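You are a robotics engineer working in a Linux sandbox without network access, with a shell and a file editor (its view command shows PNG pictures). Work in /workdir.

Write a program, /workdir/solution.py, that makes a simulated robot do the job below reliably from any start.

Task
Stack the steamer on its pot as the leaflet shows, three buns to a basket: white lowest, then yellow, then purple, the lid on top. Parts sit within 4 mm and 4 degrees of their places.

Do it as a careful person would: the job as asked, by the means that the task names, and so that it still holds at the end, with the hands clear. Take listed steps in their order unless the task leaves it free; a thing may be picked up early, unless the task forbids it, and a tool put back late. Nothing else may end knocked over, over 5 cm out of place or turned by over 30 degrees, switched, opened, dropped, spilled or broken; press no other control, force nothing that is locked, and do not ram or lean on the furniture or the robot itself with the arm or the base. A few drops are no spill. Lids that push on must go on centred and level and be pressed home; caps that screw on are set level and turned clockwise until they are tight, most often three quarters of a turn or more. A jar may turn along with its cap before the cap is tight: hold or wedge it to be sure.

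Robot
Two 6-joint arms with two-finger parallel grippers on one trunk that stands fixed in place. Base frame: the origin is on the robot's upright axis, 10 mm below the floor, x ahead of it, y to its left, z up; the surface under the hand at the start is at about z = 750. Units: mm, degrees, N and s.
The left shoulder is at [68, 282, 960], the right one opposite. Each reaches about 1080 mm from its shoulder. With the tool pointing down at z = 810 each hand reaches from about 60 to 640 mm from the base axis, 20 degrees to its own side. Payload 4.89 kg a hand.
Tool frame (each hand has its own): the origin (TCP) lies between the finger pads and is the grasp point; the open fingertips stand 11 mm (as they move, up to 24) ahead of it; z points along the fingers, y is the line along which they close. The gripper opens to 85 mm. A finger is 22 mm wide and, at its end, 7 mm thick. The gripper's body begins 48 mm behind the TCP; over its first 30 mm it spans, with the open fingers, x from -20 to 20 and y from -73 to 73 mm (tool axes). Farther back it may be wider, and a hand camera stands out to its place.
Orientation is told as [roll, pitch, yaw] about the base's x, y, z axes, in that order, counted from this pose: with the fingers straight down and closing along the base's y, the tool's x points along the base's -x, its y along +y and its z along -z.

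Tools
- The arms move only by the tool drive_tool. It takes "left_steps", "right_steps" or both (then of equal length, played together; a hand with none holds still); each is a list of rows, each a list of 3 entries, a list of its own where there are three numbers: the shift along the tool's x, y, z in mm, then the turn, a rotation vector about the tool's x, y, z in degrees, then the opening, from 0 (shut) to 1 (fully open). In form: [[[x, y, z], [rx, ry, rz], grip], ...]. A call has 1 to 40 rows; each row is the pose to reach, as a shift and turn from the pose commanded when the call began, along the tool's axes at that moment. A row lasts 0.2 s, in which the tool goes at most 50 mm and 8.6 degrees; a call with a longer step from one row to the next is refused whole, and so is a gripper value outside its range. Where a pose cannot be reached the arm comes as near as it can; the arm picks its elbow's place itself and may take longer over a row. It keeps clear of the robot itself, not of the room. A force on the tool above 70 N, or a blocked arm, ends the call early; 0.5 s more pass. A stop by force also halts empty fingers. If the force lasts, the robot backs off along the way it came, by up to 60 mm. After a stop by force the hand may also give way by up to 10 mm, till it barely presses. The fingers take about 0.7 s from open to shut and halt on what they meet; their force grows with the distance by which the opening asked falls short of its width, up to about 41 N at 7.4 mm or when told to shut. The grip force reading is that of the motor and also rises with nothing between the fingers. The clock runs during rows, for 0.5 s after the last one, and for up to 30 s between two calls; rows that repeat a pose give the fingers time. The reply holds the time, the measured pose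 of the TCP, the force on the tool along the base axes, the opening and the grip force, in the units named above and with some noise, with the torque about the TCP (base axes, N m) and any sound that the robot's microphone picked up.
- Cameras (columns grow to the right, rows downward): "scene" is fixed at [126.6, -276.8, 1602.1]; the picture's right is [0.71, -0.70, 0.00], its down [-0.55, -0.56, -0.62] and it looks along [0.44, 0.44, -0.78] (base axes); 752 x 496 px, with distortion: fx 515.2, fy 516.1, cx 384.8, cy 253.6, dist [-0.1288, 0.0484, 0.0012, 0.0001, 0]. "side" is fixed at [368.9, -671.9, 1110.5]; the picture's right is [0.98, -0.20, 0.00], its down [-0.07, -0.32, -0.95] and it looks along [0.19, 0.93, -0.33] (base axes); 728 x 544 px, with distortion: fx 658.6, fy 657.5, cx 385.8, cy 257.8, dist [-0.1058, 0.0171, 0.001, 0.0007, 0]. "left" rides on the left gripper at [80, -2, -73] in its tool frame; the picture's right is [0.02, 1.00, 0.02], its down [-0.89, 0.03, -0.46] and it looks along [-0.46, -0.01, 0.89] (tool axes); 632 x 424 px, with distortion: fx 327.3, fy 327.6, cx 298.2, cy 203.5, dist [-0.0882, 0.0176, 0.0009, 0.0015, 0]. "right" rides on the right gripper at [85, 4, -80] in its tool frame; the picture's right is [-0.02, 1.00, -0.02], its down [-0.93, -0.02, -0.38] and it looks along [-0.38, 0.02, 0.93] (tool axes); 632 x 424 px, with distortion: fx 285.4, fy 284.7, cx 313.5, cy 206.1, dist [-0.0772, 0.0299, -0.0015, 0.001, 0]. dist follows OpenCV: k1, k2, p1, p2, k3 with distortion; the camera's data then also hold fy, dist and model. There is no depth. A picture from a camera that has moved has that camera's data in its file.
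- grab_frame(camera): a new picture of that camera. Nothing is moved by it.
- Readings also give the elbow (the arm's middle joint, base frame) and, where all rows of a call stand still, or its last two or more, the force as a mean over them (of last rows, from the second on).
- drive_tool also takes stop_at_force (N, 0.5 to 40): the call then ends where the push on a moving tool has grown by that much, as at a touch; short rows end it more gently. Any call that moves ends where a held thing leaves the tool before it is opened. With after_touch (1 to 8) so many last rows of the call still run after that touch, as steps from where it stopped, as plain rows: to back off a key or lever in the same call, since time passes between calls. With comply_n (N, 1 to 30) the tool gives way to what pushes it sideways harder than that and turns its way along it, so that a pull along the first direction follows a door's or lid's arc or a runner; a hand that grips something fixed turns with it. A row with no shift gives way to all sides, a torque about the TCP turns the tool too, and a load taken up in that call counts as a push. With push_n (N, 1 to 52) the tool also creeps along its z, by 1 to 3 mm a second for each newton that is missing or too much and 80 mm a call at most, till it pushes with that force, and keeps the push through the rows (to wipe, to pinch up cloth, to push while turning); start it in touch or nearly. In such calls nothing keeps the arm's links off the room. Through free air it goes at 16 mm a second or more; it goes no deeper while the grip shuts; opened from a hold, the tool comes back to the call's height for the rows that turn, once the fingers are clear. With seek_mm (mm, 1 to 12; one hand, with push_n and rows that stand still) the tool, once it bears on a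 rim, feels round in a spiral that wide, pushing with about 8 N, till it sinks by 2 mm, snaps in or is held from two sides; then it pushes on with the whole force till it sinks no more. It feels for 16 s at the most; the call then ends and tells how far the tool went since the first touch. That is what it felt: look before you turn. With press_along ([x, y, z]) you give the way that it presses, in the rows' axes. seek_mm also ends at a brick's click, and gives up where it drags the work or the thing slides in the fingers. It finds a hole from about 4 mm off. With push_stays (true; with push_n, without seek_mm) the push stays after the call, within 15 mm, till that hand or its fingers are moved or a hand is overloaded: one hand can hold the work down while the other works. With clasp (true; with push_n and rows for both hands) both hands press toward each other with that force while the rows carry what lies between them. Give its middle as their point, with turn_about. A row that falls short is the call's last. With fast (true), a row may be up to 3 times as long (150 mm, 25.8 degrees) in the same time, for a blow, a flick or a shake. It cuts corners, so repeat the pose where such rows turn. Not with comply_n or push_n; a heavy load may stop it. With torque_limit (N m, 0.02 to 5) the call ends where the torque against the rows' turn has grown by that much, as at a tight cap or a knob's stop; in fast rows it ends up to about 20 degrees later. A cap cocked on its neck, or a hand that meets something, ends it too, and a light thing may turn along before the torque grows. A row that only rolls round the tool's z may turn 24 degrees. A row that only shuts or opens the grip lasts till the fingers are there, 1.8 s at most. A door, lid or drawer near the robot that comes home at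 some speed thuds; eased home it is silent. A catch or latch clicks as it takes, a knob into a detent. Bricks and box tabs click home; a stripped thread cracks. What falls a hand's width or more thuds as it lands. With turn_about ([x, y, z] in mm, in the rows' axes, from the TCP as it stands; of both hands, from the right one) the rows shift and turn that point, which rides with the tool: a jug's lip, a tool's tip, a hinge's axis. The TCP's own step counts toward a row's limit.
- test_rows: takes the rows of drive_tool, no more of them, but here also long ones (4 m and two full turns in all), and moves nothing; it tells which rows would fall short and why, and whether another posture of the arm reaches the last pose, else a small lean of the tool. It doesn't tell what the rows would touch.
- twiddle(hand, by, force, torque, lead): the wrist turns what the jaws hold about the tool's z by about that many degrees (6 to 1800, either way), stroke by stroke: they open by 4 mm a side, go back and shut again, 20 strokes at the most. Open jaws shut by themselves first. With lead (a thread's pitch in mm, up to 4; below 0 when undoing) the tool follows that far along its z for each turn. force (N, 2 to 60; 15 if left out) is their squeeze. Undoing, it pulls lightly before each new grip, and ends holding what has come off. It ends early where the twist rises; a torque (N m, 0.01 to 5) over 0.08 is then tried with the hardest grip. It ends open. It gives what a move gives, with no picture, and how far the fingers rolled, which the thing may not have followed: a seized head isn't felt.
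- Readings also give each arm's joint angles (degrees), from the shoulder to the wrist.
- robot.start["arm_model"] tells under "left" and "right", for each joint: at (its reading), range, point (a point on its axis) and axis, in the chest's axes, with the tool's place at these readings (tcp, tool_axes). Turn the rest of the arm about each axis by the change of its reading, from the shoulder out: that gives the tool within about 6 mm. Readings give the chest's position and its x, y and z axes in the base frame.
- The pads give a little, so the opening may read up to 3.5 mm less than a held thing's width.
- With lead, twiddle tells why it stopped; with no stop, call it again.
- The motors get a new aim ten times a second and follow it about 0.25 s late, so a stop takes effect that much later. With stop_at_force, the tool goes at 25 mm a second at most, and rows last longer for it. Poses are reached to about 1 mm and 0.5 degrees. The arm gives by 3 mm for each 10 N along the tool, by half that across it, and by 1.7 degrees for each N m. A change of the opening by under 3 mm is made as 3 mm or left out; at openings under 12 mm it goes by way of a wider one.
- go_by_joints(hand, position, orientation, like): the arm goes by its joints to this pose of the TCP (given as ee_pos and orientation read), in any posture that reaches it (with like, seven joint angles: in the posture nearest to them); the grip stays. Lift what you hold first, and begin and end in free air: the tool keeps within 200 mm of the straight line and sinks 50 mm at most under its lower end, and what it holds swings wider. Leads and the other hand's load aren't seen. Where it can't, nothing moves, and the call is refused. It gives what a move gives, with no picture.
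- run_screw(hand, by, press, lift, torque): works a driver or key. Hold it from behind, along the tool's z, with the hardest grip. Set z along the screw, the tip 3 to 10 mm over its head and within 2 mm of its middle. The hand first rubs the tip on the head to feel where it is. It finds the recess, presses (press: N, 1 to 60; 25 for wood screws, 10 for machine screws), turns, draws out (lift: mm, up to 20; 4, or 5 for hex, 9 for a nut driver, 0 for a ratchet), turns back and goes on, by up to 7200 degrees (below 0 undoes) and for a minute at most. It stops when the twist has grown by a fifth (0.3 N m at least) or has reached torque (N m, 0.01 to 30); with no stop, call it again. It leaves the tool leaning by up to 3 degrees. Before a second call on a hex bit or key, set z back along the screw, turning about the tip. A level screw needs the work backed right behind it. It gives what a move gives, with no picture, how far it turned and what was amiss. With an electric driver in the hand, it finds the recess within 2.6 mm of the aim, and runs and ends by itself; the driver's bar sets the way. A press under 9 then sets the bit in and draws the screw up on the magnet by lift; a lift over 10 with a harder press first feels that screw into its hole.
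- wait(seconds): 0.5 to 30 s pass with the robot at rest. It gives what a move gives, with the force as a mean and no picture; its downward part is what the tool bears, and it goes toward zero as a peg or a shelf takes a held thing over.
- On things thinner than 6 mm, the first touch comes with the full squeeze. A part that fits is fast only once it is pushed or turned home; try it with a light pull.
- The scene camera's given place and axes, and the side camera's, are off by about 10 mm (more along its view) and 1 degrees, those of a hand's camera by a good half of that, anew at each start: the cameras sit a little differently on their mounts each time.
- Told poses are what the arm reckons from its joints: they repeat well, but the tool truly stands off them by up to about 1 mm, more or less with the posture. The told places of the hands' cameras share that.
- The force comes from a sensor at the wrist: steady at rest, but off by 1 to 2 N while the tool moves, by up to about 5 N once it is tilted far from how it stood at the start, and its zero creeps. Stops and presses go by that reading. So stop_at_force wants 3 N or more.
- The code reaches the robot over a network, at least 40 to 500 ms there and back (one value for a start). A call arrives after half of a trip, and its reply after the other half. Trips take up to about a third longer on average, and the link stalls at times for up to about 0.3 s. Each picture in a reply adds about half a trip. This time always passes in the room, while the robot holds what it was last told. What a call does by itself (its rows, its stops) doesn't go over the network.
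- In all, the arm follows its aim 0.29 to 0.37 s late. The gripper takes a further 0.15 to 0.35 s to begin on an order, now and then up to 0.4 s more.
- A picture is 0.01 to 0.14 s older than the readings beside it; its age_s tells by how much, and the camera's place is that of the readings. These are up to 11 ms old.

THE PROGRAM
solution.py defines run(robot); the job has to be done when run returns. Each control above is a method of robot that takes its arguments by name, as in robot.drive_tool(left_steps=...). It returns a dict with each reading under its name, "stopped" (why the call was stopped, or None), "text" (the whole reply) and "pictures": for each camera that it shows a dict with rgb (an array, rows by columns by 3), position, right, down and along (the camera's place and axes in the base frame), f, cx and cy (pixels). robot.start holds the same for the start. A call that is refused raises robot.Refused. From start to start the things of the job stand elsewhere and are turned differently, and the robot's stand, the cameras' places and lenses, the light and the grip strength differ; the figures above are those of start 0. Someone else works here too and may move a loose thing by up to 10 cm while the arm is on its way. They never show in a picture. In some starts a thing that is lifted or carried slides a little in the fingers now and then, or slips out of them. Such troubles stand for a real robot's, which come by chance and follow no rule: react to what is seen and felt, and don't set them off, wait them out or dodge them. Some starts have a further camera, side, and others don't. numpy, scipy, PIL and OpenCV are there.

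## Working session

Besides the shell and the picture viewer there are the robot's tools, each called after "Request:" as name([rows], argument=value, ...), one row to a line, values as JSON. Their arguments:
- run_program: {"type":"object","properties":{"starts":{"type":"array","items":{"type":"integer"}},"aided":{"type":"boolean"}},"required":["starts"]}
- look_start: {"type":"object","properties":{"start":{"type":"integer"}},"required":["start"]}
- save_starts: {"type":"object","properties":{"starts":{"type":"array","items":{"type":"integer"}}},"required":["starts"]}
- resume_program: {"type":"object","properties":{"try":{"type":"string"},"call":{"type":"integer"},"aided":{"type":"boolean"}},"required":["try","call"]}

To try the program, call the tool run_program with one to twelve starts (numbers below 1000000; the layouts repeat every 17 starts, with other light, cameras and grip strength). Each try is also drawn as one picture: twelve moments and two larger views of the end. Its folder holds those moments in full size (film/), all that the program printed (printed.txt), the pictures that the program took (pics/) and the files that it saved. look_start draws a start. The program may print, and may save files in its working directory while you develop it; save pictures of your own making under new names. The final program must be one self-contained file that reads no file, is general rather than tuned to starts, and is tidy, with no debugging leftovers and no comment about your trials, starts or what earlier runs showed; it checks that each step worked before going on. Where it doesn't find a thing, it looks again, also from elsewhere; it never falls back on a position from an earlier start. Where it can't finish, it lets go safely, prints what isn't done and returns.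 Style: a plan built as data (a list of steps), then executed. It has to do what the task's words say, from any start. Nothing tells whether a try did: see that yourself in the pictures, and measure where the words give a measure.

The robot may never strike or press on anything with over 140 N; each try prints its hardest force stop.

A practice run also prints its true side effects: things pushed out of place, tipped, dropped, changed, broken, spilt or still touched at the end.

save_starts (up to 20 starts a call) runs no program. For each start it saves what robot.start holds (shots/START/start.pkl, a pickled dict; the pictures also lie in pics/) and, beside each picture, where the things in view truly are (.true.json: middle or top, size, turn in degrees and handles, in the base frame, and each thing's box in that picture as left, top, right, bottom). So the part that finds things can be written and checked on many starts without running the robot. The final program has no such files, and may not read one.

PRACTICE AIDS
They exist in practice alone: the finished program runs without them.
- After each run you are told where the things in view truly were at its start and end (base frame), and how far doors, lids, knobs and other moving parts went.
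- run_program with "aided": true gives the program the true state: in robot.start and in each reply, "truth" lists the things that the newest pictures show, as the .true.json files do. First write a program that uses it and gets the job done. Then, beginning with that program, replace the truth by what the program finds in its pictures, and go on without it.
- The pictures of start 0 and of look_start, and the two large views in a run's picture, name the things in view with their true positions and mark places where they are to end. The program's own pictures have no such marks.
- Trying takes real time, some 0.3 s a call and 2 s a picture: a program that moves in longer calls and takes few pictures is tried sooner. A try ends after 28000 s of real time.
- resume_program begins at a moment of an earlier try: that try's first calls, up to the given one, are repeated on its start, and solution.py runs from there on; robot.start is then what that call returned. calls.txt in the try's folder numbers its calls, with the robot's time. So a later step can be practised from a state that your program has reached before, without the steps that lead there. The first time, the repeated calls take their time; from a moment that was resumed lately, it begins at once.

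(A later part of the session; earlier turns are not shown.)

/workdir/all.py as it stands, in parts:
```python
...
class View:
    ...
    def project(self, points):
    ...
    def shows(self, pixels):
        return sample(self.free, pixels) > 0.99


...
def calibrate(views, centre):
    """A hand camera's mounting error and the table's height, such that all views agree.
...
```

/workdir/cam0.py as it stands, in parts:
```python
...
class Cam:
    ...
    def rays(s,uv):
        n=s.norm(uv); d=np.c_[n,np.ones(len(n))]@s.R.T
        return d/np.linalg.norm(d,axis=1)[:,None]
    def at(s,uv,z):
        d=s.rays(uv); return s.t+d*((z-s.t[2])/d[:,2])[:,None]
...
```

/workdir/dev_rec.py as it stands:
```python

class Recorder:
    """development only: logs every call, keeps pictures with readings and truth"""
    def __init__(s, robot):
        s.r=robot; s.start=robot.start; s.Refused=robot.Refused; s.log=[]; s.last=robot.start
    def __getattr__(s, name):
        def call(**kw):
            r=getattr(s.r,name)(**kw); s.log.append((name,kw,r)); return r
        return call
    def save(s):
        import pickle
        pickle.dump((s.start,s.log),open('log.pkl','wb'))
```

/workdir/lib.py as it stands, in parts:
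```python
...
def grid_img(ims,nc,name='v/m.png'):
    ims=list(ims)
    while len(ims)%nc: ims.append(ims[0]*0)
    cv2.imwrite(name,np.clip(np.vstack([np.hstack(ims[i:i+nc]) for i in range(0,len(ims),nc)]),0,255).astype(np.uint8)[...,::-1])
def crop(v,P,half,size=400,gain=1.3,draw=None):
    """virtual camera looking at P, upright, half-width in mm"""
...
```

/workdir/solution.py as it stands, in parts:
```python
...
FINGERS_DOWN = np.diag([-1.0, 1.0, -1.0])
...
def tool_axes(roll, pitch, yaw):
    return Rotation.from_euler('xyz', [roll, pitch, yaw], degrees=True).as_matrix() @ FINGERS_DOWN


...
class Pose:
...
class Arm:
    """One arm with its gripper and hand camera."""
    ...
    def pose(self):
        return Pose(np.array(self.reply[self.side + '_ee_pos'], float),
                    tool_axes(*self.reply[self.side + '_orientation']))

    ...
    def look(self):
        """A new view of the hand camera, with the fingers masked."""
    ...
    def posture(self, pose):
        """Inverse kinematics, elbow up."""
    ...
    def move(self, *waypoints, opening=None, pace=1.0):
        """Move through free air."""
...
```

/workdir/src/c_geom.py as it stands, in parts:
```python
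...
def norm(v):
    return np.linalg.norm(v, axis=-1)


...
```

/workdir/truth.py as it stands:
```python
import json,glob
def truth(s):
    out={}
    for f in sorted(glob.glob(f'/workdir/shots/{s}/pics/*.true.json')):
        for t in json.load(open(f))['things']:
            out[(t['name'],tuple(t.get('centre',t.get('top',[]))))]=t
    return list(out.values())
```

Request:
run_program(starts=[19,21,16,14,10,11,15,12], aided=true)

```text
start 19: the program ran to its end; ended at 96 s after 76 calls; force stops 0; side effects: none; picture: runs/006_start19/film.png
truly, at the start (base frame, mm): steamer pot middle [811.0, 58.0, 777.0], turned -115.0 degrees; bamboo steamer basket middle [1104.0, 265.0, 777.0], turned 166.0 degrees; frozen white bun middle [688.0, -18.0, 762.0], turned -9.0 degrees; frozen white bun middle [711.0, -315.0, 762.0], turned -120.0 degrees; frozen white bun middle [762.0, -224.0, 762.0], turned 23.0 degrees; bamboo steamer basket middle [989.0, 394.0, 777.0], turned -32.0 degrees; frozen yellow bun middle [606.0, -228.0, 762.0], turned 146.0 degrees; frozen yellow bun middle [556.0, -127.0, 762.0], turned -176.0 degrees; frozen yellow bun middle [787.0, -129.0, 762.0], turned -71.0 degrees; bamboo steamer basket middle [860.0, 264.0, 777.0], turned 26.0 degrees; frozen purple bun middle [518.0, -194.0, 762.0], turned -138.0 degrees; frozen purple bun middle [676.0, -134.0, 762.0], turned 151.0 degrees; frozen purple bun middle [733.0, -92.0, 762.0], turned -112.0 degrees; bamboo steamer lid middle [1007.0, 129.0, 775.0], turned 133.0 degrees; tea towel middle [586.0, -391.0, 764.0], its own corners [[609.0, -314.0, 740.0], [531.0, -349.0, 751.0], [595.0, -469.0, 762.0], [554.0, -435.0, 808.0]], 15% lying open; green bun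 board middle [678.0, -162.0, 743.0], turned -128.0 degrees
truly, at the end (base frame, mm): steamer pot middle [811.0, 58.0, 777.0], turned -115.0 degrees; bamboo steamer basket middle [1104.0, 265.0, 777.0], turned 166.0 degrees; frozen white bun middle [688.0, -18.0, 762.0], turned -9.0 degrees; frozen white bun middle [711.0, -315.0, 762.0], turned -120.0 degrees; frozen white bun middle [762.0, -224.0, 762.0], turned 23.0 degrees; bamboo steamer basket middle [989.0, 394.0, 777.0], turned -32.0 degrees; frozen yellow bun middle [606.0, -228.0, 762.0], turned 146.0 degrees; frozen yellow bun middle [556.0, -127.0, 762.0], turned -176.0 degrees; frozen yellow bun middle [787.0, -129.0, 762.0], turned -71.0 degrees; bamboo steamer basket middle [860.0, 264.0, 777.0], turned 26.0 degrees; frozen purple bun middle [518.0, -194.0, 762.0], turned -138.0 degrees; frozen purple bun middle [676.0, -134.0, 762.0], turned 151.0 degrees; frozen purple bun middle [733.0, -92.0, 762.0], turned -112.0 degrees; bamboo steamer lid middle [1007.0, 129.0, 775.0], turned 133.0 degrees; tea towel middle [586.0, -391.0, 764.0], its own corners [[609.0, -314.0, 740.0], [531.0, -349.0, 751.0], [595.0, -469.0, 762.0], [554.0, -435.0, 808.0]], 15% lying open; green bun board middle [678.0, -162.0, 743.0], turned -128.0 degrees

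start 21: the program ran to its end; ended at 104 s after 70 calls; force stops 0; side effects: none; picture: runs/006_start21/film.png
truly, at the start (base frame, mm): steamer pot middle [818.0, 145.0, 788.0], turned -144.0 degrees; bamboo steamer basket middle [865.0, 309.0, 788.0], turned 15.0 degrees; frozen white bun middle [517.0, 95.0, 765.0], turned 158.0 degrees; frozen white bun middle [555.0, -174.0, 769.0], turned 160.0 degrees; frozen white bun middle [773.0, -88.0, 773.0], turned -174.0 degrees; bamboo steamer basket middle [924.0, 510.0, 788.0], turned -139.0 degrees; frozen yellow bun middle [717.0, -143.0, 773.0], turned -75.0 degrees; frozen yellow bun middle [719.0, -18.0, 773.0], turned -13.0 degrees; frozen yellow bun middle [673.0, -201.0, 773.0], turned 9.0 degrees; bamboo steamer basket middle [1020.0, 222.0, 788.0], turned -56.0 degrees; frozen purple bun middle [511.0, -109.0, 769.0], turned 161.0 degrees; frozen purple bun middle [693.0, -86.0, 773.0], turned 16.0 degrees; frozen purple bun middle [630.0, -55.0, 773.0], turned 178.0 degrees; bamboo steamer lid middle [1124.0, 387.0, 786.0], turned -111.0 degrees; tea towel middle [589.0, -310.0, 773.0], its own corners [[610.0, -232.0, 750.0], [533.0, -270.0, 760.0], [601.0, -387.0, 772.0], [559.0, -355.0, 818.0]], 15% lying open; green bun board middle [681.0, -102.0, 753.0], turned -127.0 degrees
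truly, at the end (base frame, mm): steamer pot middle [818.0, 145.0, 788.0], turned -144.0 degrees; bamboo steamer basket middle [865.0, 309.0, 788.0], turned 15.0 degrees; frozen white bun middle [517.0, 95.0, 765.0], turned 158.0 degrees; frozen white bun middle [555.0, -174.0, 769.0], turned 160.0 degrees; frozen white bun middle [773.0, -88.0, 773.0], turned -174.0 degrees; bamboo steamer basket middle [924.0, 510.0, 788.0], turned -139.0 degrees; frozen yellow bun middle [717.0, -143.0, 773.0], turned -75.0 degrees; frozen yellow bun middle [719.0, -18.0, 773.0], turned -13.0 degrees; frozen yellow bun middle [673.0, -201.0, 773.0], turned 9.0 degrees; bamboo steamer basket middle [1020.0, 222.0, 788.0], turned -56.0 degrees; frozen purple bun middle [511.0, -109.0, 769.0], turned 161.0 degrees; frozen purple bun middle [693.0, -86.0, 773.0], turned 16.0 degrees; frozen purple bun middle [630.0, -55.0, 773.0], turned 178.0 degrees; bamboo steamer lid middle [1124.0, 387.0, 786.0], turned -111.0 degrees; tea towel middle [589.0, -310.0, 773.0], its own corners [[610.0, -232.0, 750.0], [533.0, -270.0, 760.0], [601.0, -387.0, 772.0], [559.0, -355.0, 818.0]], 15% lying open

start 16: the program crashed; ended at 5 s after 3 calls; force stops 0; side effects: none; picture: runs/006_start16/film.png
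truly, at the start (base frame, mm): steamer pot middle [676.0, 65.0, 785.0], turned -91.0 degrees; bamboo steamer basket middle [660.0, 241.0, 784.0], turned 87.0 degrees; frozen white bun middle [625.0, -81.0, 769.0], turned 173.0 degrees; frozen white bun middle [714.0, -285.0, 769.0], turned 73.0 degrees; frozen white bun middle [716.0, -93.0, 769.0], turned 12.0 degrees; bamboo steamer basket middle [707.0, 423.0, 784.0], turned -22.0 degrees; frozen yellow bun middle [529.0, -161.0, 761.0], turned -136.0 degrees; frozen yellow bun middle [582.0, -255.0, 769.0], turned -83.0 degrees; frozen yellow bun middle [642.0, -184.0, 769.0], turned -10.0 degrees; bamboo steamer basket middle [849.0, 221.0, 784.0], turned -33.0 degrees; frozen purple bun middle [734.0, -196.0, 769.0], turned -26.0 degrees; frozen purple bun middle [641.0, -254.0, 769.0], turned 40.0 degrees; frozen purple bun middle [807.0, -103.0, 769.0], turned -39.0 degrees; bamboo steamer lid middle [889.0, 398.0, 782.0], turned -103.0 degrees; tea towel middle [673.0, -443.0, 768.0], its own corners [[660.0, -364.0, 745.0], [605.0, -430.0, 755.0], [716.0, -509.0, 767.0], [664.0, -497.0, 813.0]], 15% lying open; green bun board middle [672.0, -186.0, 748.0], turned -100.0 degrees
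truly, at the end (base frame, mm): steamer pot middle [676.0, 65.0, 785.0], turned -91.0 degrees; bamboo steamer basket middle [660.0, 241.0, 784.0], turned 87.0 degrees; frozen white bun middle [625.0, -81.0, 769.0], turned 173.0 degrees; frozen white bun middle [714.0, -285.0, 769.0], turned 73.0 degrees; frozen white bun middle [716.0, -93.0, 769.0], turned 12.0 degrees; bamboo steamer basket middle [707.0, 423.0, 784.0], turned -22.0 degrees; frozen yellow bun middle [529.0, -161.0, 761.0], turned -136.0 degrees; frozen yellow bun middle [582.0, -255.0, 769.0], turned -83.0 degrees; frozen yellow bun middle [642.0, -184.0, 769.0], turned -10.0 degrees; bamboo steamer basket middle [849.0, 221.0, 784.0], turned -33.0 degrees; frozen purple bun middle [734.0, -196.0, 769.0], turned -26.0 degrees; frozen purple bun middle [641.0, -254.0, 769.0], turned 40.0 degrees; frozen purple bun middle [807.0, -103.0, 769.0], turned -39.0 degrees; bamboo steamer lid middle [889.0, 398.0, 782.0], turned -103.0 degrees; tea towel middle [673.0, -443.0, 768.0], its own corners [[660.0, -364.0, 745.0], [605.0, -430.0, 755.0], [716.0, -509.0, 767.0], [664.0, -497.0, 813.0]], 15% lying open; green basket board middle [783.0, 329.0, 748.0], turned -103.0 degrees
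                                                                                                                                                                                                                                                                                                                                                                                                                                                                                                                                                                                                                                                                                                                                                                                                                                                                                                                                                                                                                                                                                                                                                                                                                                                                                                                                                                                                                                                                                                                                                                                                                                                                                                                                                                                                                                                                                                     
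Traceback (most recent call last):
  File "solution.py", line 413, in run
    a.move(Pose(np.array([x,y,1090.]),tool_axes(0,pitch,0))); a.look()
    ~~~~~~^^^^^^^^^^^^^^^^^^^^^^^^^^^^^^^^^^^^^^^^^^^^^^^^^^
  File "solution.py", line 377, in move
    raise Setback(f'the {self.side} hand was stopped: {stopped}')
<run_path>.Setback: the left hand was stopped: stopped in row 4 (left hand): the arm was blocked; the commanded pose is now the measured one

start 14: the program ran to its end; ended at 112 s after 74 calls; force stops 0; side effects: none; picture: runs/006_start14/film.png
truly, at the start (base frame, mm): steamer pot middle [727.0, 154.0, 776.0], turned -83.0 degrees; bamboo steamer basket middle [636.0, 562.0, 775.0], turned 25.0 degrees; frozen white bun middle [733.0, -174.0, 761.0], turned 62.0 degrees; frozen white bun middle [808.0, -70.0, 761.0], turned 92.0 degrees; frozen white bun middle [670.0, -152.0, 761.0], turned -109.0 degrees; bamboo steamer basket middle [894.0, 627.0, 775.0], turned 23.0 degrees; frozen yellow bun middle [669.0, -95.0, 761.0], turned 54.0 degrees; frozen yellow bun middle [734.0, -106.0, 761.0], turned 8.0 degrees; frozen yellow bun middle [869.0, -182.0, 761.0], turned -141.0 degrees; bamboo steamer basket middle [888.0, 356.0, 775.0], turned -25.0 degrees; frozen purple bun middle [745.0, 15.0, 761.0], turned -130.0 degrees; frozen purple bun middle [692.0, -41.0, 761.0], turned -39.0 degrees; frozen purple bun middle [894.0, 37.0, 753.0], turned -126.0 degrees; bamboo steamer lid middle [694.0, 380.0, 773.0], turned -114.0 degrees; green basket board middle [802.0, 458.0, 740.0], turned -94.0 degrees; green bun board middle [759.0, -89.0, 740.0], turned -90.0 degrees
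truly, at the end (base frame, mm): steamer pot middle [727.0, 154.0, 776.0], turned -83.0 degrees; bamboo steamer basket middle [636.0, 562.0, 775.0], turned 25.0 degrees; frozen white bun middle [733.0, -174.0, 761.0], turned 62.0 degrees; frozen white bun middle [808.0, -70.0, 761.0], turned 92.0 degrees; frozen white bun middle [670.0, -152.0, 761.0], turned -109.0 degrees; bamboo steamer basket middle [894.0, 627.0, 775.0], turned 23.0 degrees; frozen yellow bun middle [669.0, -95.0, 761.0], turned 54.0 degrees; frozen yellow bun middle [734.0, -106.0, 761.0], turned 8.0 degrees; frozen yellow bun middle [869.0, -182.0, 761.0], turned -141.0 degrees; bamboo steamer basket middle [888.0, 356.0, 775.0], turned -25.0 degrees; frozen purple bun middle [745.0, 15.0, 761.0], turned -130.0 degrees; frozen purple bun middle [692.0, -41.0, 761.0], turned -39.0 degrees; frozen purple bun middle [894.0, 37.0, 753.0], turned -126.0 degrees; bamboo steamer lid middle [694.0, 380.0, 773.0], turned -114.0 degrees; tea towel middle [802.0, -322.0, 761.0], its own corners [[778.0, -245.0, 737.0], [732.0, -318.0, 748.0], [853.0, -381.0, 759.0], [800.0, -376.0, 805.0]], 15% lying open

start 10: the program ran to its end; ended at 92 s after 78 calls; force stops 0; side effects: none; picture: runs/006_start10/film.png
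truly, at the start (base frame, mm): steamer pot middle [636.0, 125.0, 786.0], turned -90.0 degrees; bamboo steamer basket middle [773.0, 541.0, 785.0], turned -148.0 degrees; frozen white bun middle [438.0, -48.0, 763.0], turned -82.0 degrees; frozen white bun middle [740.0, -68.0, 771.0], turned -92.0 degrees; frozen white bun middle [522.0, -154.0, 771.0], turned 23.0 degrees; bamboo steamer basket middle [509.0, 542.0, 783.0], turned 105.0 degrees; frozen yellow bun middle [507.0, -101.0, 771.0], turned -63.0 degrees; frozen yellow bun middle [682.0, -223.0, 771.0], turned -1.0 degrees; frozen yellow bun middle [612.0, -167.0, 771.0], turned -115.0 degrees; bamboo steamer basket middle [799.0, 329.0, 785.0], turned -15.0 degrees; frozen purple bun middle [662.0, -17.0, 771.0], turned -10.0 degrees; frozen purple bun middle [503.0, -249.0, 768.0], turned -161.0 degrees; frozen purple bun middle [711.0, -139.0, 771.0], turned 72.0 degrees; bamboo steamer lid middle [607.0, 336.0, 783.0], turned -122.0 degrees; green bun board middle [620.0, -117.0, 751.0], turned -97.0 degrees; green basket board middle [696.0, 418.0, 751.0], turned -85.0 degrees
truly, at the end (base frame, mm): steamer pot middle [636.0, 125.0, 786.0], turned -90.0 degrees; bamboo steamer basket middle [773.0, 541.0, 785.0], turned -148.0 degrees; frozen white bun middle [438.0, -48.0, 763.0], turned -82.0 degrees; frozen white bun middle [740.0, -68.0, 771.0], turned -92.0 degrees; frozen white bun middle [522.0, -154.0, 771.0], turned 23.0 degrees; bamboo steamer basket middle [509.0, 542.0, 783.0], turned 105.0 degrees; frozen yellow bun middle [507.0, -101.0, 771.0], turned -63.0 degrees; frozen yellow bun middle [682.0, -223.0, 771.0], turned -1.0 degrees; frozen yellow bun middle [612.0, -167.0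, 771.0], turned -115.0 degrees; bamboo steamer basket middle [799.0, 329.0, 785.0], turned -15.0 degrees; frozen purple bun middle [662.0, -17.0, 771.0], turned -10.0 degrees; frozen purple bun middle [503.0, -249.0, 768.0], turned -161.0 degrees; frozen purple bun middle [711.0, -139.0, 771.0], turned 72.0 degrees; bamboo steamer lid middle [607.0, 336.0, 783.0], turned -122.0 degrees; tea towel middle [661.0, -361.0, 771.0], its own corners [[640.0, -283.0, 747.0], [592.0, -354.0, 758.0], [709.0, -422.0, 769.0], [657.0, -415.0, 815.0]], 15% lying open; green basket board middle [696.0, 418.0, 751.0], turned -85.0 degrees

start 11: the program ran to its end; ended at 109 s after 74 calls; force stops 0; side effects: none; picture: runs/006_start11/film.png
truly, at the start (base frame, mm): steamer pot middle [611.0, 294.0, 767.0], turned -96.0 degrees; bamboo steamer basket middle [550.0, 458.0, 767.0], turned 118.0 degrees; frozen white bun middle [516.0, 81.0, 746.0], turned -137.0 degrees; frozen white bun middle [741.0, -49.0, 755.0], turned -75.0 degrees; frozen white bun middle [790.0, 45.0, 755.0], turned -4.0 degrees; bamboo steamer basket middle [450.0, 660.0, 766.0], turned 105.0 degrees; frozen yellow bun middle [663.0, -7.0, 755.0], turned 167.0 degrees; frozen yellow bun middle [664.0, 171.0, 755.0], turned -157.0 degrees; frozen yellow bun middle [596.0, -11.0, 755.0], turned 51.0 degrees; bamboo steamer basket middle [712.0, 479.0, 767.0], turned 136.0 degrees; frozen purple bun middle [578.0, -67.0, 755.0], turned 28.0 degrees; frozen purple bun middle [701.0, 127.0, 755.0], turned 168.0 degrees; frozen purple bun middle [761.0, 106.0, 755.0], turned 128.0 degrees; bamboo steamer lid middle [727.0, 662.0, 765.0], turned -104.0 degrees; green basket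 board middle [630.0, 578.0, 735.0], turned -87.0 degrees; tea towel middle [759.0, -179.0, 756.0], its own corners [[724.0, -107.0, 732.0], [690.0, -185.0, 743.0], [819.0, -229.0, 754.0], [766.0, -233.0, 800.0]], 15% lying open
truly, at the end (base frame, mm): steamer pot middle [611.0, 294.0, 767.0], turned -96.0 degrees; bamboo steamer basket middle [550.0, 458.0, 767.0], turned 118.0 degrees; frozen white bun middle [516.0, 81.0, 746.0], turned -137.0 degrees; frozen white bun middle [741.0, -49.0, 755.0], turned -75.0 degrees; frozen white bun middle [790.0, 45.0, 755.0], turned -4.0 degrees; bamboo steamer basket middle [450.0, 660.0, 766.0], turned 105.0 degrees; frozen yellow bun middle [663.0, -7.0, 755.0], turned 167.0 degrees; frozen yellow bun middle [664.0, 171.0, 755.0], turned -157.0 degrees; frozen yellow bun middle [596.0, -11.0, 755.0], turned 51.0 degrees; bamboo steamer basket middle [712.0, 479.0, 767.0], turned 136.0 degrees; frozen purple bun middle [578.0, -67.0, 755.0], turned 28.0 degrees; frozen purple bun middle [701.0, 127.0, 755.0], turned 168.0 degrees; frozen purple bun middle [761.0, 106.0, 755.0], turned 128.0 degrees; bamboo steamer lid middle [727.0, 662.0, 765.0], turned -104.0 degrees; green basket board middle [630.0, 578.0, 735.0], turned -87.0 degrees

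start 15: the program ran to its end; ended at 90 s after 74 calls; force stops 0; side effects: none; picture: runs/006_start15/film.png
truly, at the start (base frame, mm): steamer pot middle [762.0, 76.0, 782.0], turned -119.0 degrees; bamboo steamer basket middle [902.0, 419.0, 781.0], turned 1.0 degrees; frozen white bun middle [632.0, -124.0, 766.0], turned 1.0 degrees; frozen white bun middle [700.0, -63.0, 766.0], turned 108.0 degrees; frozen white bun middle [751.0, -215.0, 766.0], turned 64.0 degrees; bamboo steamer basket middle [1060.0, 354.0, 781.0], turned 10.0 degrees; frozen yellow bun middle [567.0, -59.0, 766.0], turned 3.0 degrees; frozen yellow bun middle [773.0, -68.0, 766.0], turned 60.0 degrees; frozen yellow bun middle [703.0, -255.0, 766.0], turned -148.0 degrees; bamboo steamer basket middle [984.0, 190.0, 781.0], turned -149.0 degrees; frozen purple bun middle [722.0, -120.0, 766.0], turned 100.0 degrees; frozen purple bun middle [616.0, -43.0, 766.0], turned -28.0 degrees; frozen purple bun middle [646.0, -241.0, 766.0], turned 113.0 degrees; bamboo steamer lid middle [821.0, 262.0, 779.0], turned -113.0 degrees; tea towel middle [585.0, -381.0, 766.0], its own corners [[603.0, -302.0, 742.0], [527.0, -342.0, 753.0], [599.0, -457.0, 764.0], [556.0, -426.0, 810.0]], 15% lying open; green bun board middle [661.0, -136.0, 746.0], turned -121.0 degrees
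truly, at the end (base frame, mm): steamer pot middle [762.0, 76.0, 782.0], turned -119.0 degrees; bamboo steamer basket middle [902.0, 419.0, 781.0], turned 1.0 degrees; frozen white bun middle [632.0, -124.0, 766.0], turned 1.0 degrees; frozen white bun middle [700.0, -63.0, 766.0], turned 108.0 degrees; frozen white bun middle [751.0, -215.0, 766.0], turned 64.0 degrees; bamboo steamer basket middle [1060.0, 354.0, 781.0], turned 10.0 degrees; frozen yellow bun middle [567.0, -59.0, 766.0], turned 3.0 degrees; frozen yellow bun middle [773.0, -68.0, 766.0], turned 60.0 degrees; frozen yellow bun middle [703.0, -255.0, 766.0], turned -148.0 degrees; bamboo steamer basket middle [984.0, 190.0, 781.0], turned -149.0 degrees; frozen purple bun middle [722.0, -120.0, 766.0], turned 100.0 degrees; frozen purple bun middle [616.0, -43.0, 766.0], turned -28.0 degrees; frozen purple bun middle [646.0, -241.0, 766.0], turned 113.0 degrees; bamboo steamer lid middle [821.0, 262.0, 779.0], turned -113.0 degrees; tea towel middle [585.0, -381.0, 766.0], its own corners [[603.0, -302.0, 742.0], [527.0, -342.0, 753.0], [599.0, -457.0, 764.0], [556.0, -426.0, 810.0]], 15% lying open; green bun board middle [661.0, -136.0, 746.0], turned -121.0 degrees

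start 12: the program ran to its end; ended at 112 s after 78 calls; force stops 0; side effects: none; picture: runs/006_start12/film.png
truly, at the start (base frame, mm): steamer pot middle [607.0, 204.0, 767.0], turned -82.0 degrees; bamboo steamer basket middle [692.0, 606.0, 766.0], turned 116.0 degrees; frozen white bun middle [538.0, 95.0, 751.0], turned 178.0 degrees; frozen white bun middle [589.0, 27.0, 753.0], turned 54.0 degrees; frozen white bun middle [694.0, -49.0, 753.0], turned -12.0 degrees; bamboo steamer basket middle [551.0, 381.0, 766.0], turned -100.0 degrees; frozen yellow bun middle [670.0, -97.0, 753.0], turned -60.0 degrees; frozen yellow bun middle [513.0, -149.0, 753.0], turned -94.0 degrees; frozen yellow bun middle [736.0, -145.0, 753.0], turned 1.0 degrees; bamboo steamer basket middle [749.0, 414.0, 766.0], turned -10.0 degrees; frozen purple bun middle [486.0, -26.0, 753.0], turned -121.0 degrees; frozen purple bun middle [586.0, -44.0, 753.0], turned -9.0 degrees; frozen purple bun middle [726.0, 46.0, 753.0], turned 85.0 degrees; bamboo steamer lid middle [516.0, 589.0, 764.0], turned -78.0 degrees; green basket board middle [639.0, 493.0, 735.0], turned -80.0 degrees; green bun board middle [610.0, -46.0, 735.0], turned -92.0 degrees
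truly, at the end (base frame, mm): steamer pot middle [607.0, 204.0, 767.0], turned -82.0 degrees; bamboo steamer basket middle [692.0, 606.0, 766.0], turned 116.0 degrees; frozen white bun middle [538.0, 95.0, 751.0], turned 178.0 degrees; frozen white bun middle [589.0, 27.0, 753.0], turned 54.0 degrees; frozen white bun middle [694.0, -49.0, 753.0], turned -12.0 degrees; bamboo steamer basket middle [551.0, 381.0, 766.0], turned -100.0 degrees; frozen yellow bun middle [670.0, -97.0, 753.0], turned -60.0 degrees; frozen yellow bun middle [513.0, -149.0, 753.0], turned -94.0 degrees; frozen yellow bun middle [736.0, -145.0, 753.0], turned 1.0 degrees; bamboo steamer basket middle [749.0, 414.0, 766.0], turned -10.0 degrees; frozen purple bun middle [486.0, -26.0, 753.0], turned -121.0 degrees; frozen purple bun middle [586.0, -44.0, 753.0], turned -9.0 degrees; frozen purple bun middle [726.0, 46.0, 753.0], turned 85.0 degrees; bamboo steamer lid middle [516.0, 589.0, 764.0], turned -78.0 degrees; green basket board middle [639.0, 493.0, 735.0], turned -80.0 degrees; tea towel middle [672.0, -286.0, 755.0], its own corners [[645.0, -210.0, 732.0], [603.0, -285.0, 742.0], [726.0, -343.0, 753.0], [673.0, -340.0, 800.0]], 15% lying open
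```

```bash
cd /workdir; python3 -c "
import pickle
from cam0 import *
st,L=pickle.load(open('runs/006_start16/log.pkl','rb'))
for n,kw,r in L[::2]: print(n,{k:v for k,v in r.items() if k.startswith('left') or k in('sound','time_s')})
p=st['pictures']['scene']
print(Cam(p).at(np.array([[722-640,1022-848],[925-640,903-848]])*[752/640,496/424],744)[:,:2].round().tolist())
"; head -12 runs/006_start19/printed.txt; ls runs/006_start16/film
```

```text
drive_tool {'time_s': 2.2, 'left_ee_pos': [480.0, 400.1, 1060.0], 'left_orientation': [-0.1, -0.1, 0.0], 'left_force': [0.8, 0.2, 0.3], 'left_torque': [-0.02, 0.11, 0.01], 'left_opening': 85.1, 'left_finger_force': 0.1, 'left_joint angles': [-16.0, -11.8, 0.0, 112.7, 101.0, 89.9, -16.0], 'left_elbow': [-21.8, 389.1, 1375.9], "left joints allow a turn about the tool's z of": [160.0, -190.0]}
drive_tool {'time_s': 5.4, 'left_ee_pos': [529.0, 406.3, 1072.5], 'left_orientation': [0.3, 6.9, 0.0], 'left_force': [0.1, 0.1, 0.4], 'left_torque': [-0.02, 0.04, 0.0], 'left_opening': 85.1, 'left_finger_force': 0.1, 'left_joint angles': [-14.0, -0.9, 0.0, 99.9, 92.3, 91.9, -13.9], 'left_elbow': [55.0, 412.0, 1385.0], "left joints allow a turn about the tool's z of": [160.0, -180.0]}
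[[444.0, 679.0], [1172.0, 516.0]]
left 241.0 28.5 -28.8 [  91.  403. 1384.] [28.8, 4.8, 0.0, 110.3, 123.8, 94.8, 28.4] [87.9, 397.2, 1384.2] [-1.6  0.8  0.8]
left 288.0 101.0 -15.9 [ 181.  386. 1366.] [15.8, 17.2, 0.0, 110.0, 129.8, 75.3, 101.0] [178.9, 379.0, 1366.0] [ 0.7  0.3 -0.4]
left 78.0 43.6 -29.5 [ 336.  264. 1242.] [29.5, 48.3, 0.0, 50.5, 66.4, 86.8, 43.7] [333.3, 258.0, 1243.1] [-0.2  0.7  0.7]
left 196.0 16.9 -18.9 [ 295.  340. 1305.] [18.9, 35.8, 0.0, 81.1, 90.4, 81.2, 16.9] [292.7, 333.0, 1304.8] [-0.4 -0.2 -0.1]
left 212.0 -15.6 -3.7 [ 236.  409. 1347.] [3.6, 24.5, 0.0, 84.6, 83.9, 74.3, -15.7] [236.1, 402.1, 1346.8] [ 0.5  0.2 -0.3]
left 260.0 -53.2 -31.0 [ 134.  376. 1376.] [30.9, 11.7, 0.0, 94.1, 96.7, 102.2, -53.3] [129.9, 370.1, 1376.0] [-0.   0.2  0.5]
right 188.0 -27.2 27.6 [  61. -419. 1385.] [27.7, 0.2, 0.0, 120.6, 129.8, 94.7, 27.2] [58.0, -413.1, 1385.0] [-0.3  0.1  1.3]
right 293.0 59.0 24.8 [ 209. -351. 1352.] [24.8, 22.8, 0.0, 100.4, 115.0, 102.7, -59.0] [207.0, -345.1, 1351.9] [ 0.4 -0.1 -0.5]
right 274.0 16.0 2.8 [ 212. -412. 1357.] [2.8, 21.0, 0.0, 96.8, 88.0, 75.8, -16.0] [212.0, -406.1, 1357.0] [-0.1 -0.2 -0. ]
right 235.0 -16.1 18.3 [ 268. -351. 1324.] [18.3, 31.1, 0.0, 89.3, 93.9, 82.0, 16.1] [266.0, -344.0, 1324.0] [-1.5  0.6 -0. ]
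right 95.0 -46.8 31.1 [ 304. -272. 1275.] [31.1, 42.2, 0.0, 55.7, 68.5, 89.0, 46.8] [300.9, -265.9, 1275.0] [ 0.9 -0.4  0.6]
right 252.0 -110.1 24.1 [  97. -403. 1383.] [24.1, 5.5, 0.0, 107.4, 118.1, 76.0, 110.1] [94.0, -397.2, 1383.0] [ 0.6 -0.5 -0.3]
00_0s.png
01_0s.png
02_0s.png
03_5s.png
04_5s.png
05_5s.png
06_5s.png
07_5s.png
08_5s.png
09_5s.png
10_5s.png
11_5s.png
```

View /workdir/runs/006_start16/film.png

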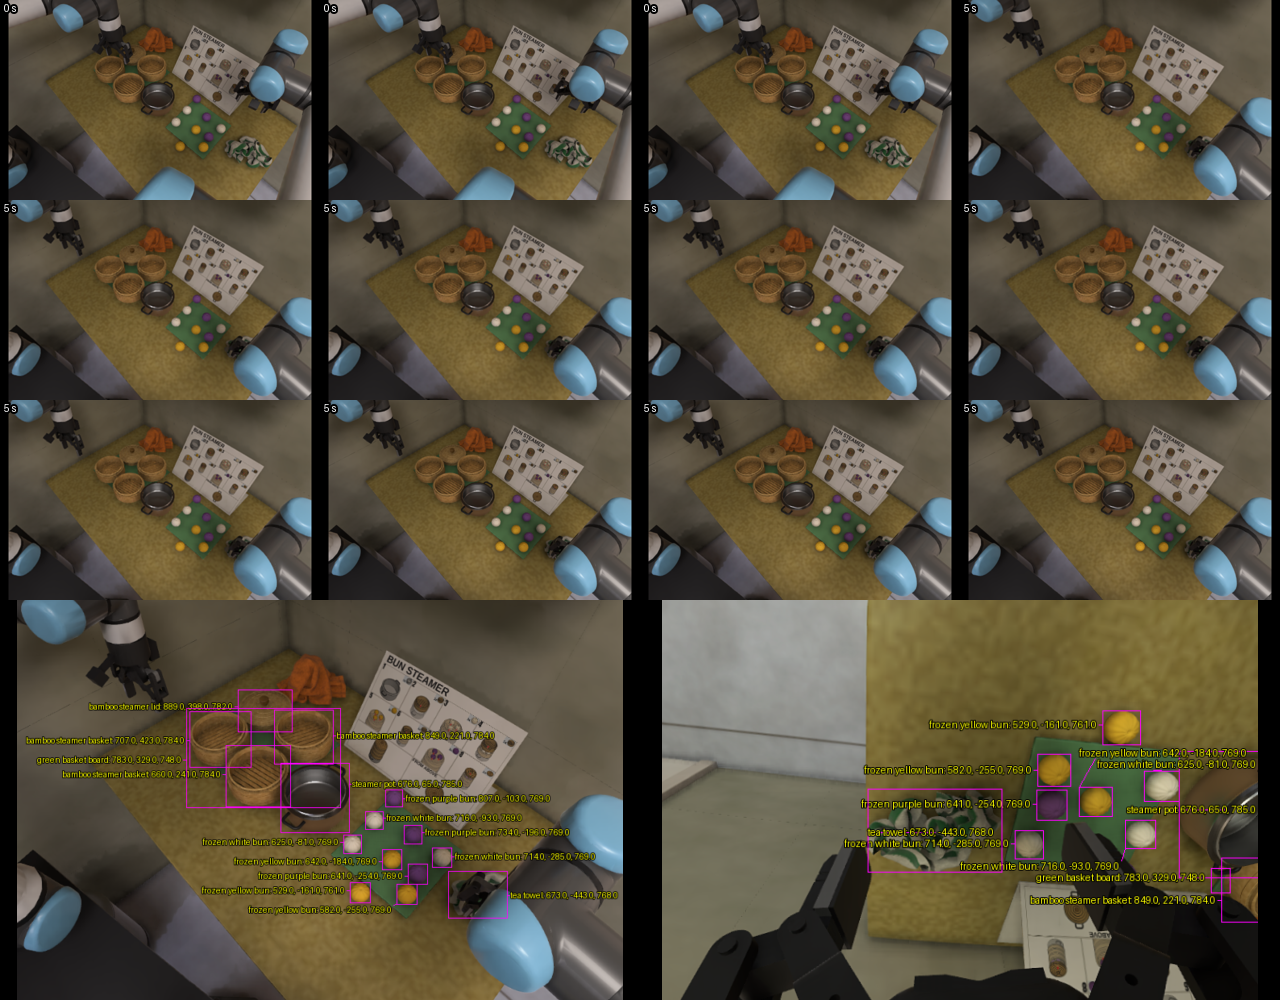

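```bash
cd /workdir; cat src/*.py dev_rec.py > solution.py; cat >> solution.py <<'E'
def run(robot):
    rec=Recorder(robot)
    try:
        L,R=Arm(rec,'left'),Arm(rec,'right')
        R.move(Pose(np.array([480,-300,1100.]),tool_axes(0,-75,80))); R.look()
        L.move(Pose(np.array([480,400,1060.]),FINGERS_DOWN))
        try: L.move(Pose(np.array([620,420,1090.]),tool_axes(0,20,0)),pace=.15)
        except Setback as e: print(e)
        print(L.pose.pos,L.reply['left_orientation'],L.posture(L.pose).joints.round())
        R.look(); rec.grab_frame(camera='side')
    finally:
        rec.save()
E
cat > lm.py <<'E'
import sys,pickle,cv2,numpy as np,glob
d=sorted(glob.glob('runs/'+sys.argv[1]))[-1]
st,L=pickle.load(open(d+'/log.pkl','rb'))
P={i+1:(c,p) for i,(n,kw,r) in enumerate(L) for c,p in r['pictures'].items()}
K=list(P)
idx=eval(sys.argv[2]); sc=float(sys.argv[3]); nc=int(sys.argv[4])
ims=[]
for i in idx:
    if i not in P: continue
    im=cv2.resize(P[i][1]['rgb'][...,::-1],(int(632*sc),int(424*sc)),interpolation=cv2.INTER_CUBIC if sc>1 else cv2.INTER_AREA)
    cv2.putText(im,f"{i} {P[i][0]}",(5,15),0,.5,(0,255,255),1); ims.append(im)
while len(ims)%nc: ims.append(ims[0]*0)
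cv2.imwrite('v/m.png',np.vstack([np.hstack(ims[i:i+nc]) for i in range(0,len(ims),nc)]))
E
```

```text
(no output)
```

Request:
run_program(starts=[16], aided=true)

```text
start 16: the program ran to its end; ended at 9 s after 6 calls; force stops 0; side effects: none; picture: runs/007_start16/film.png
truly, at the start (base frame, mm): steamer pot middle [676.0, 65.0, 785.0], turned -91.0 degrees; bamboo steamer basket middle [660.0, 241.0, 784.0], turned 87.0 degrees; frozen white bun middle [625.0, -81.0, 769.0], turned 173.0 degrees; frozen white bun middle [714.0, -285.0, 769.0], turned 73.0 degrees; frozen white bun middle [716.0, -93.0, 769.0], turned 12.0 degrees; bamboo steamer basket middle [707.0, 423.0, 784.0], turned -22.0 degrees; frozen yellow bun middle [529.0, -161.0, 761.0], turned -136.0 degrees; frozen yellow bun middle [582.0, -255.0, 769.0], turned -83.0 degrees; frozen yellow bun middle [642.0, -184.0, 769.0], turned -10.0 degrees; bamboo steamer basket middle [849.0, 221.0, 784.0], turned -33.0 degrees; frozen purple bun middle [734.0, -196.0, 769.0], turned -26.0 degrees; frozen purple bun middle [641.0, -254.0, 769.0], turned 40.0 degrees; frozen purple bun middle [807.0, -103.0, 769.0], turned -39.0 degrees; bamboo steamer lid middle [889.0, 398.0, 782.0], turned -103.0 degrees; tea towel middle [673.0, -443.0, 768.0], its own corners [[660.0, -364.0, 745.0], [605.0, -430.0, 755.0], [716.0, -509.0, 767.0], [664.0, -497.0, 813.0]], 15% lying open; green bun board middle [672.0, -186.0, 748.0], turned -100.0 degrees
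truly, at the end (base frame, mm): steamer pot middle [676.0, 65.0, 785.0], turned -91.0 degrees; bamboo steamer basket middle [660.0, 241.0, 784.0], turned 87.0 degrees; frozen white bun middle [625.0, -81.0, 769.0], turned 173.0 degrees; frozen white bun middle [714.0, -285.0, 769.0], turned 73.0 degrees; frozen white bun middle [716.0, -93.0, 769.0], turned 12.0 degrees; bamboo steamer basket middle [707.0, 423.0, 784.0], turned -22.0 degrees; frozen yellow bun middle [529.0, -161.0, 761.0], turned -136.0 degrees; frozen yellow bun middle [582.0, -255.0, 769.0], turned -83.0 degrees; frozen yellow bun middle [642.0, -184.0, 769.0], turned -10.0 degrees; bamboo steamer basket middle [849.0, 221.0, 784.0], turned -33.0 degrees; frozen purple bun middle [734.0, -196.0, 769.0], turned -26.0 degrees; frozen purple bun middle [641.0, -254.0, 769.0], turned 40.0 degrees; frozen purple bun middle [807.0, -103.0, 769.0], turned -39.0 degrees; bamboo steamer lid middle [889.0, 398.0, 782.0], turned -103.0 degrees; tea towel middle [673.0, -443.0, 768.0], its own corners [[660.0, -364.0, 745.0], [605.0, -430.0, 755.0], [716.0, -509.0, 767.0], [664.0, -497.0, 813.0]], 15% lying open; green bun board middle [672.0, -186.0, 748.0], turned -100.0 degrees
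the left hand was stopped: stopped in row 10 (left hand): the arm was blocked; the commanded pose is now the measured one
[ 527.9  407.1 1070.9] [0.2, 6.7, 0.0] [[  52.  418. 1385.]
 [ 427.  512. 1323.]
 [ 460.  382. 1323.]
 [ 556.  406. 1311.]]
```

```bash
cd /workdir; python3 lm.py '*start16' K 1 3
```

```text
(no output)
```

View /workdir/v/m.png

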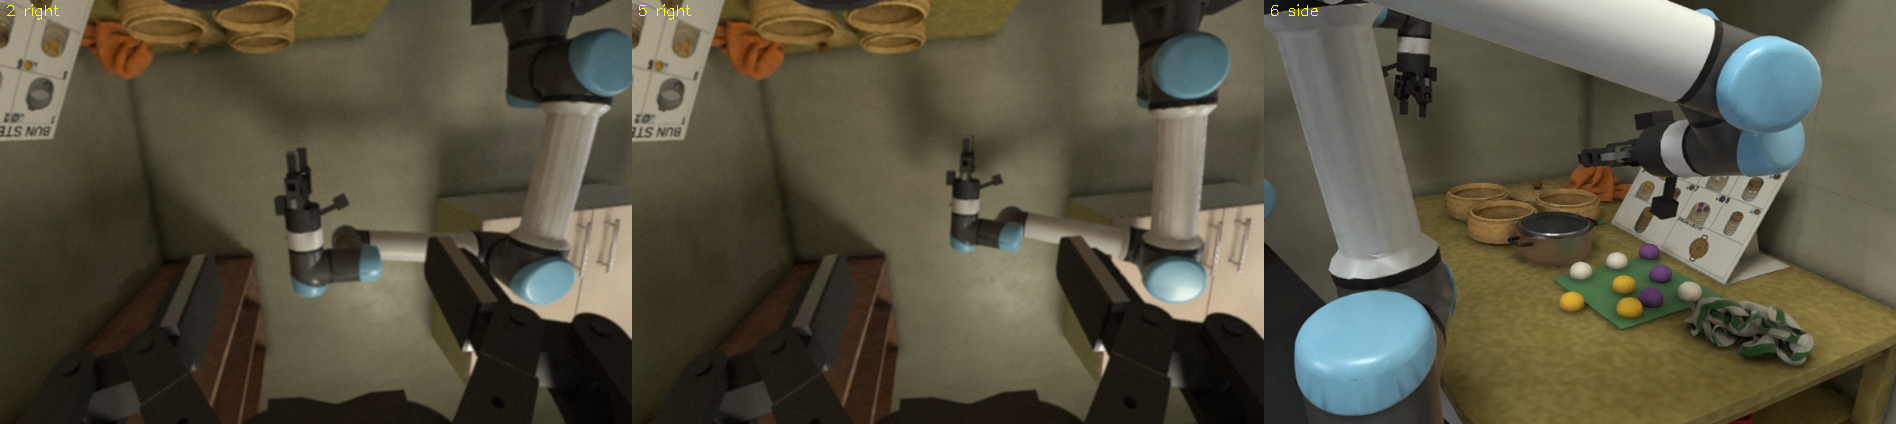

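```bash
cd /workdir; python3 -c "
import pickle
from cam0 import *
np.set_printoptions(suppress=True)
st,L=pickle.load(open('runs/007_start16/log.pkl','rb'))
c=Cam(L[1][2]['pictures']['right'])
print('table edge',c.at([[366,36],[300,46],[160,60]],744).round())
def onwall(c,uv,a,b):
    a=np.array(a,float);b=np.array(b,float);n=np.array([-(b-a)[1],(b-a)[0],0]);d=c.rays(uv)
    return c.t+d*(((np.r_[a,0]-c.t)@n)/(d@n))[:,None]
P=onwall(c,[[437,203],[168,263],[250,257],[439,300]],[444,679],[1172,516]); print(P.round())
print('front',c.at([[483,219],[630,205]],P[0,2]).round(), c.at([[630,183]],P[0,2]).round())
c=Cam(st['pictures']['left']); 
import cv2
ims=[cv2.resize(L[4][2]['pictures']['right']['rgb'][100:400,300:][::-1,::-1,::-1],(664,600),interpolation=cv2.INTER_CUBIC)]
for s,cam in ((1,'scene'),(7,'side')):
    ims.append(cv2.resize(pickle.load(open(f'shots/{s}/start.pkl','rb'))['pictures'][cam]['rgb'][:,:500,::-1],(600,600)))
cv2.imwrite('v/m.png',np.hstack(ims))
"
```

```text
table edge [[ 445.  774.  744.]
 [ 678.  783.  744.]
 [1171.  663.  744.]]
[[ 220.  729. 1333.]
 [1189.  512. 1466.]
 [ 892.  579. 1470.]
 [ 200.  734. 1729.]]
front [[ 135.  523. 1333.]
 [-327.  607. 1333.]] [[-556.  912. 1333.]]
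```

View /workdir/v/m.png

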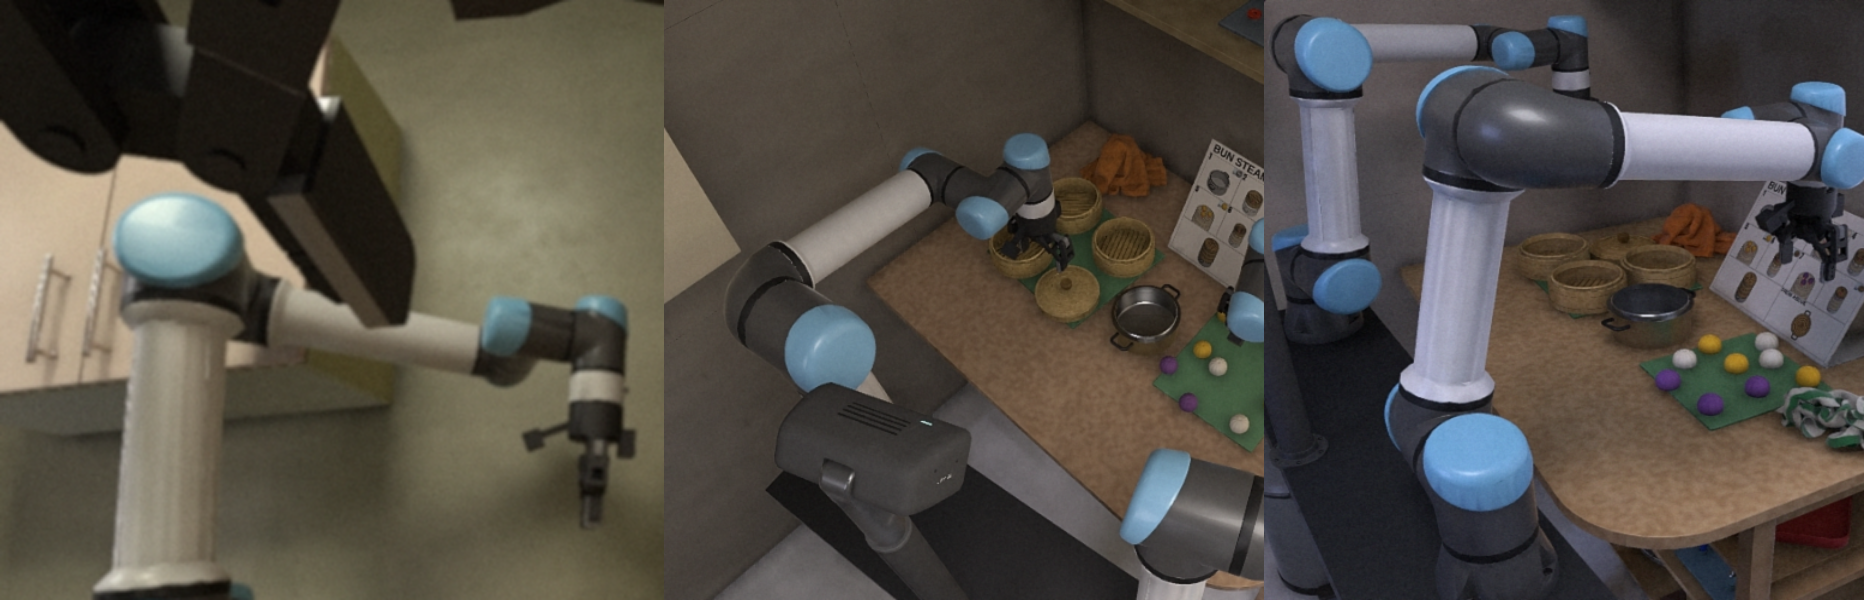

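```bash
cd /workdir; cat >> lib.py <<'E'
import os
from truth import truth
class Replay:
    """feeds a logged run's pictures to Arm.look()"""
    def __init__(s,d):
        s.dir=sorted(glob.glob('/workdir/runs/'+d))[-1]; s.start,s.log=pickle.load(open(s.dir+'/log.pkl','rb')); s.n=int(s.dir.split('start')[-1])
        s.arms={h:Arm(s,h) for h in('left','right')}
        s.calls=[i+1 for i,(n,kw,r) in enumerate(s.log) if n=='grab_frame' and kw['camera'] in s.arms]
        f=s.dir+'/cal.pkl'
        if os.path.exists(f):
            s.cal=pickle.load(open(f,'rb'))
            for h in s.arms: s.arms[h].camera_error=s.cal[h][0]
    def side(s,call): return s.log[call-1][1]['camera']
    def grab_frame(s,camera): return s.log[s.i][2]
    def view(s,call):
        s.i=call-1; a=s.arms[s.side(call)]
        a.reply=next((r for n,kw,r in s.log[:call][::-1] if 'left_ee_pos' in r),s.start)
        return a.look()
    def truth(s,call): return s.log[call-1][2].get('truth',[])
def kind_of(t):
    n=t['name']
    return n.split()[1] if 'frozen' in n else n.split()[-1] if n.split()[-1] in('pot','basket','lid') else None
E
cat > t4.py <<'E'
from lib import *
for n in (19,21,14,10,11,15,12):
    R=Replay(f'006_start{n}'); cal={}
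    for h,a in R.arms.items():
        a.camera_error=None
        c=[i for i in R.calls if R.side(i)==h]
        t=time.time(); cal[h]=calibrate([R.view(i) for i in c[6:12]],np.array([520,a.outward*80,745.]))
        print(n,h,*cal[h],round(time.time()-t,1),'true',[t['foot_top_z'][0] for t in truth(n%17) if 'pot' in t['name']][0],end=' | ')
        print(*calibrate([R.view(i) for i in c[1:3]+c[6:12]],np.array([520,a.outward*80,745.]))[:1])
    pickle.dump(cal,open(R.dir+'/cal.pkl','wb'))
E
python3 t4.py
```

```text
19 left [ 0.49 -2.28 -6.61 -0.13 -0.2  -0.3 ] 739.5148091697869 3324 2.1 true 739.0 | [ 0.43 -2.12 -6.11 -0.11 -0.19 -0.33]
19 right [ 1.25 -3.07 -4.64 -0.02  0.42 -0.51] 739.2377979914041 2678 2.2 true 739.0 | [ 1.29 -3.06 -4.55 -0.01  0.42 -0.47]
21 left [-1.   -4.05 -0.62 -0.37  0.23 -0.19] 748.8458352382303 2802 1.9 true 749.0 | [-0.92 -4.1  -1.09 -0.38  0.21 -0.33]
21 right [-1.37  0.88 -0.03 -0.26  0.23  0.08] 748.0755173765178 1509 1.8 true 749.0 | [-1.3   1.01 -0.35 -0.24  0.22  0.02]
14 left [-4.43  3.11 -2.71 -0.4   0.02 -0.09] 736.5287164321674 3900 2.3 true 736.0 | [-4.58  2.85 -2.45 -0.45  0.04 -0.12]
14 right [ 0.87 -0.15 -1.51  0.1   0.09 -1.13] 736.3368012508432 3260 1.9 true 736.0 | [ 0.89 -0.31 -0.83  0.07  0.1  -0.96]
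10 left [ 0.4  -6.91  1.6   0.24 -0.34  0.02] 745.9805501003631 2326 2.2 true 746.0 | [ 0.46 -6.76  1.9   0.26 -0.33  0.15]
10 right [-4.88 -5.4  -5.56 -0.26  0.3  -0.05] 746.407625466071 1447 1.9 true 746.0 | [-4.76 -4.81 -5.54 -0.15  0.3   0.07]
11 left [1.69 2.13 2.4  0.05 0.1  0.28] 731.2315252895575 2247 2.2 true 731.0 | [ 1.7   1.81  2.88 -0.01  0.1   0.22]
11 right [-5.78 -3.97 -3.33  0.44 -0.66 -0.31] 731.09580966131 3268 2.2 true 731.0 | [-5.25 -3.72 -3.87  0.5  -0.75 -0.25]
15 left [ 3.82 -3.67 -2.7  -0.27  0.23 -0.1 ] 741.3632189927492 2513 2.3 true 741.0 | [ 4.03 -3.65 -3.05 -0.26  0.19 -0.21]
15 right [-2.08  1.58  0.81 -0.24 -0.27 -0.14] 741.2188276670197 2909 2.1 true 741.0 | [-1.89  1.54  0.65 -0.24 -0.3  -0.08]
12 left [-3.79  0.57 12.5  -0.18  0.24 -0.54] 730.8554987321845 1578 2.2 true 731.0 | [-3.75  1.05 12.5  -0.09  0.24 -0.39]
12 right [-0.56  4.81  0.13  0.26  0.26 -0.76] 730.8074711914124 1857 1.9 true 731.0 | [-0.73  5.14  0.61  0.31  0.29 -0.65]
```

```bash
cd /workdir; cat > t5.py <<'E'
from lib import *
rows=[]
for n in (19,21,14,10,11,15,12):
    R=Replay(f'006_start{n}'); T=truth(n%17)
    V=[R.view(i) for i in R.calls]
    row=[]
    for kind,j in (('pot',0),('basket',1),('lid',0),('white',0),('yellow',0),('purple',0)):
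        t=sorted([t for t in T if kind_of(t)==kind],key=lambda t:t['centre'][2])[0]; c=np.array(t['centre'])
        v=min([v for v in V if v.shows(v.project(c[None]))[0]],key=lambda v:norm(v.pos-c))
        row.append(crop(v,c,t['size'][0]*.68,210,1.2))
    rows.append(np.vstack(row))
grid_img(rows,7)
E
python3 t5.py
```

```text
(no output)
```

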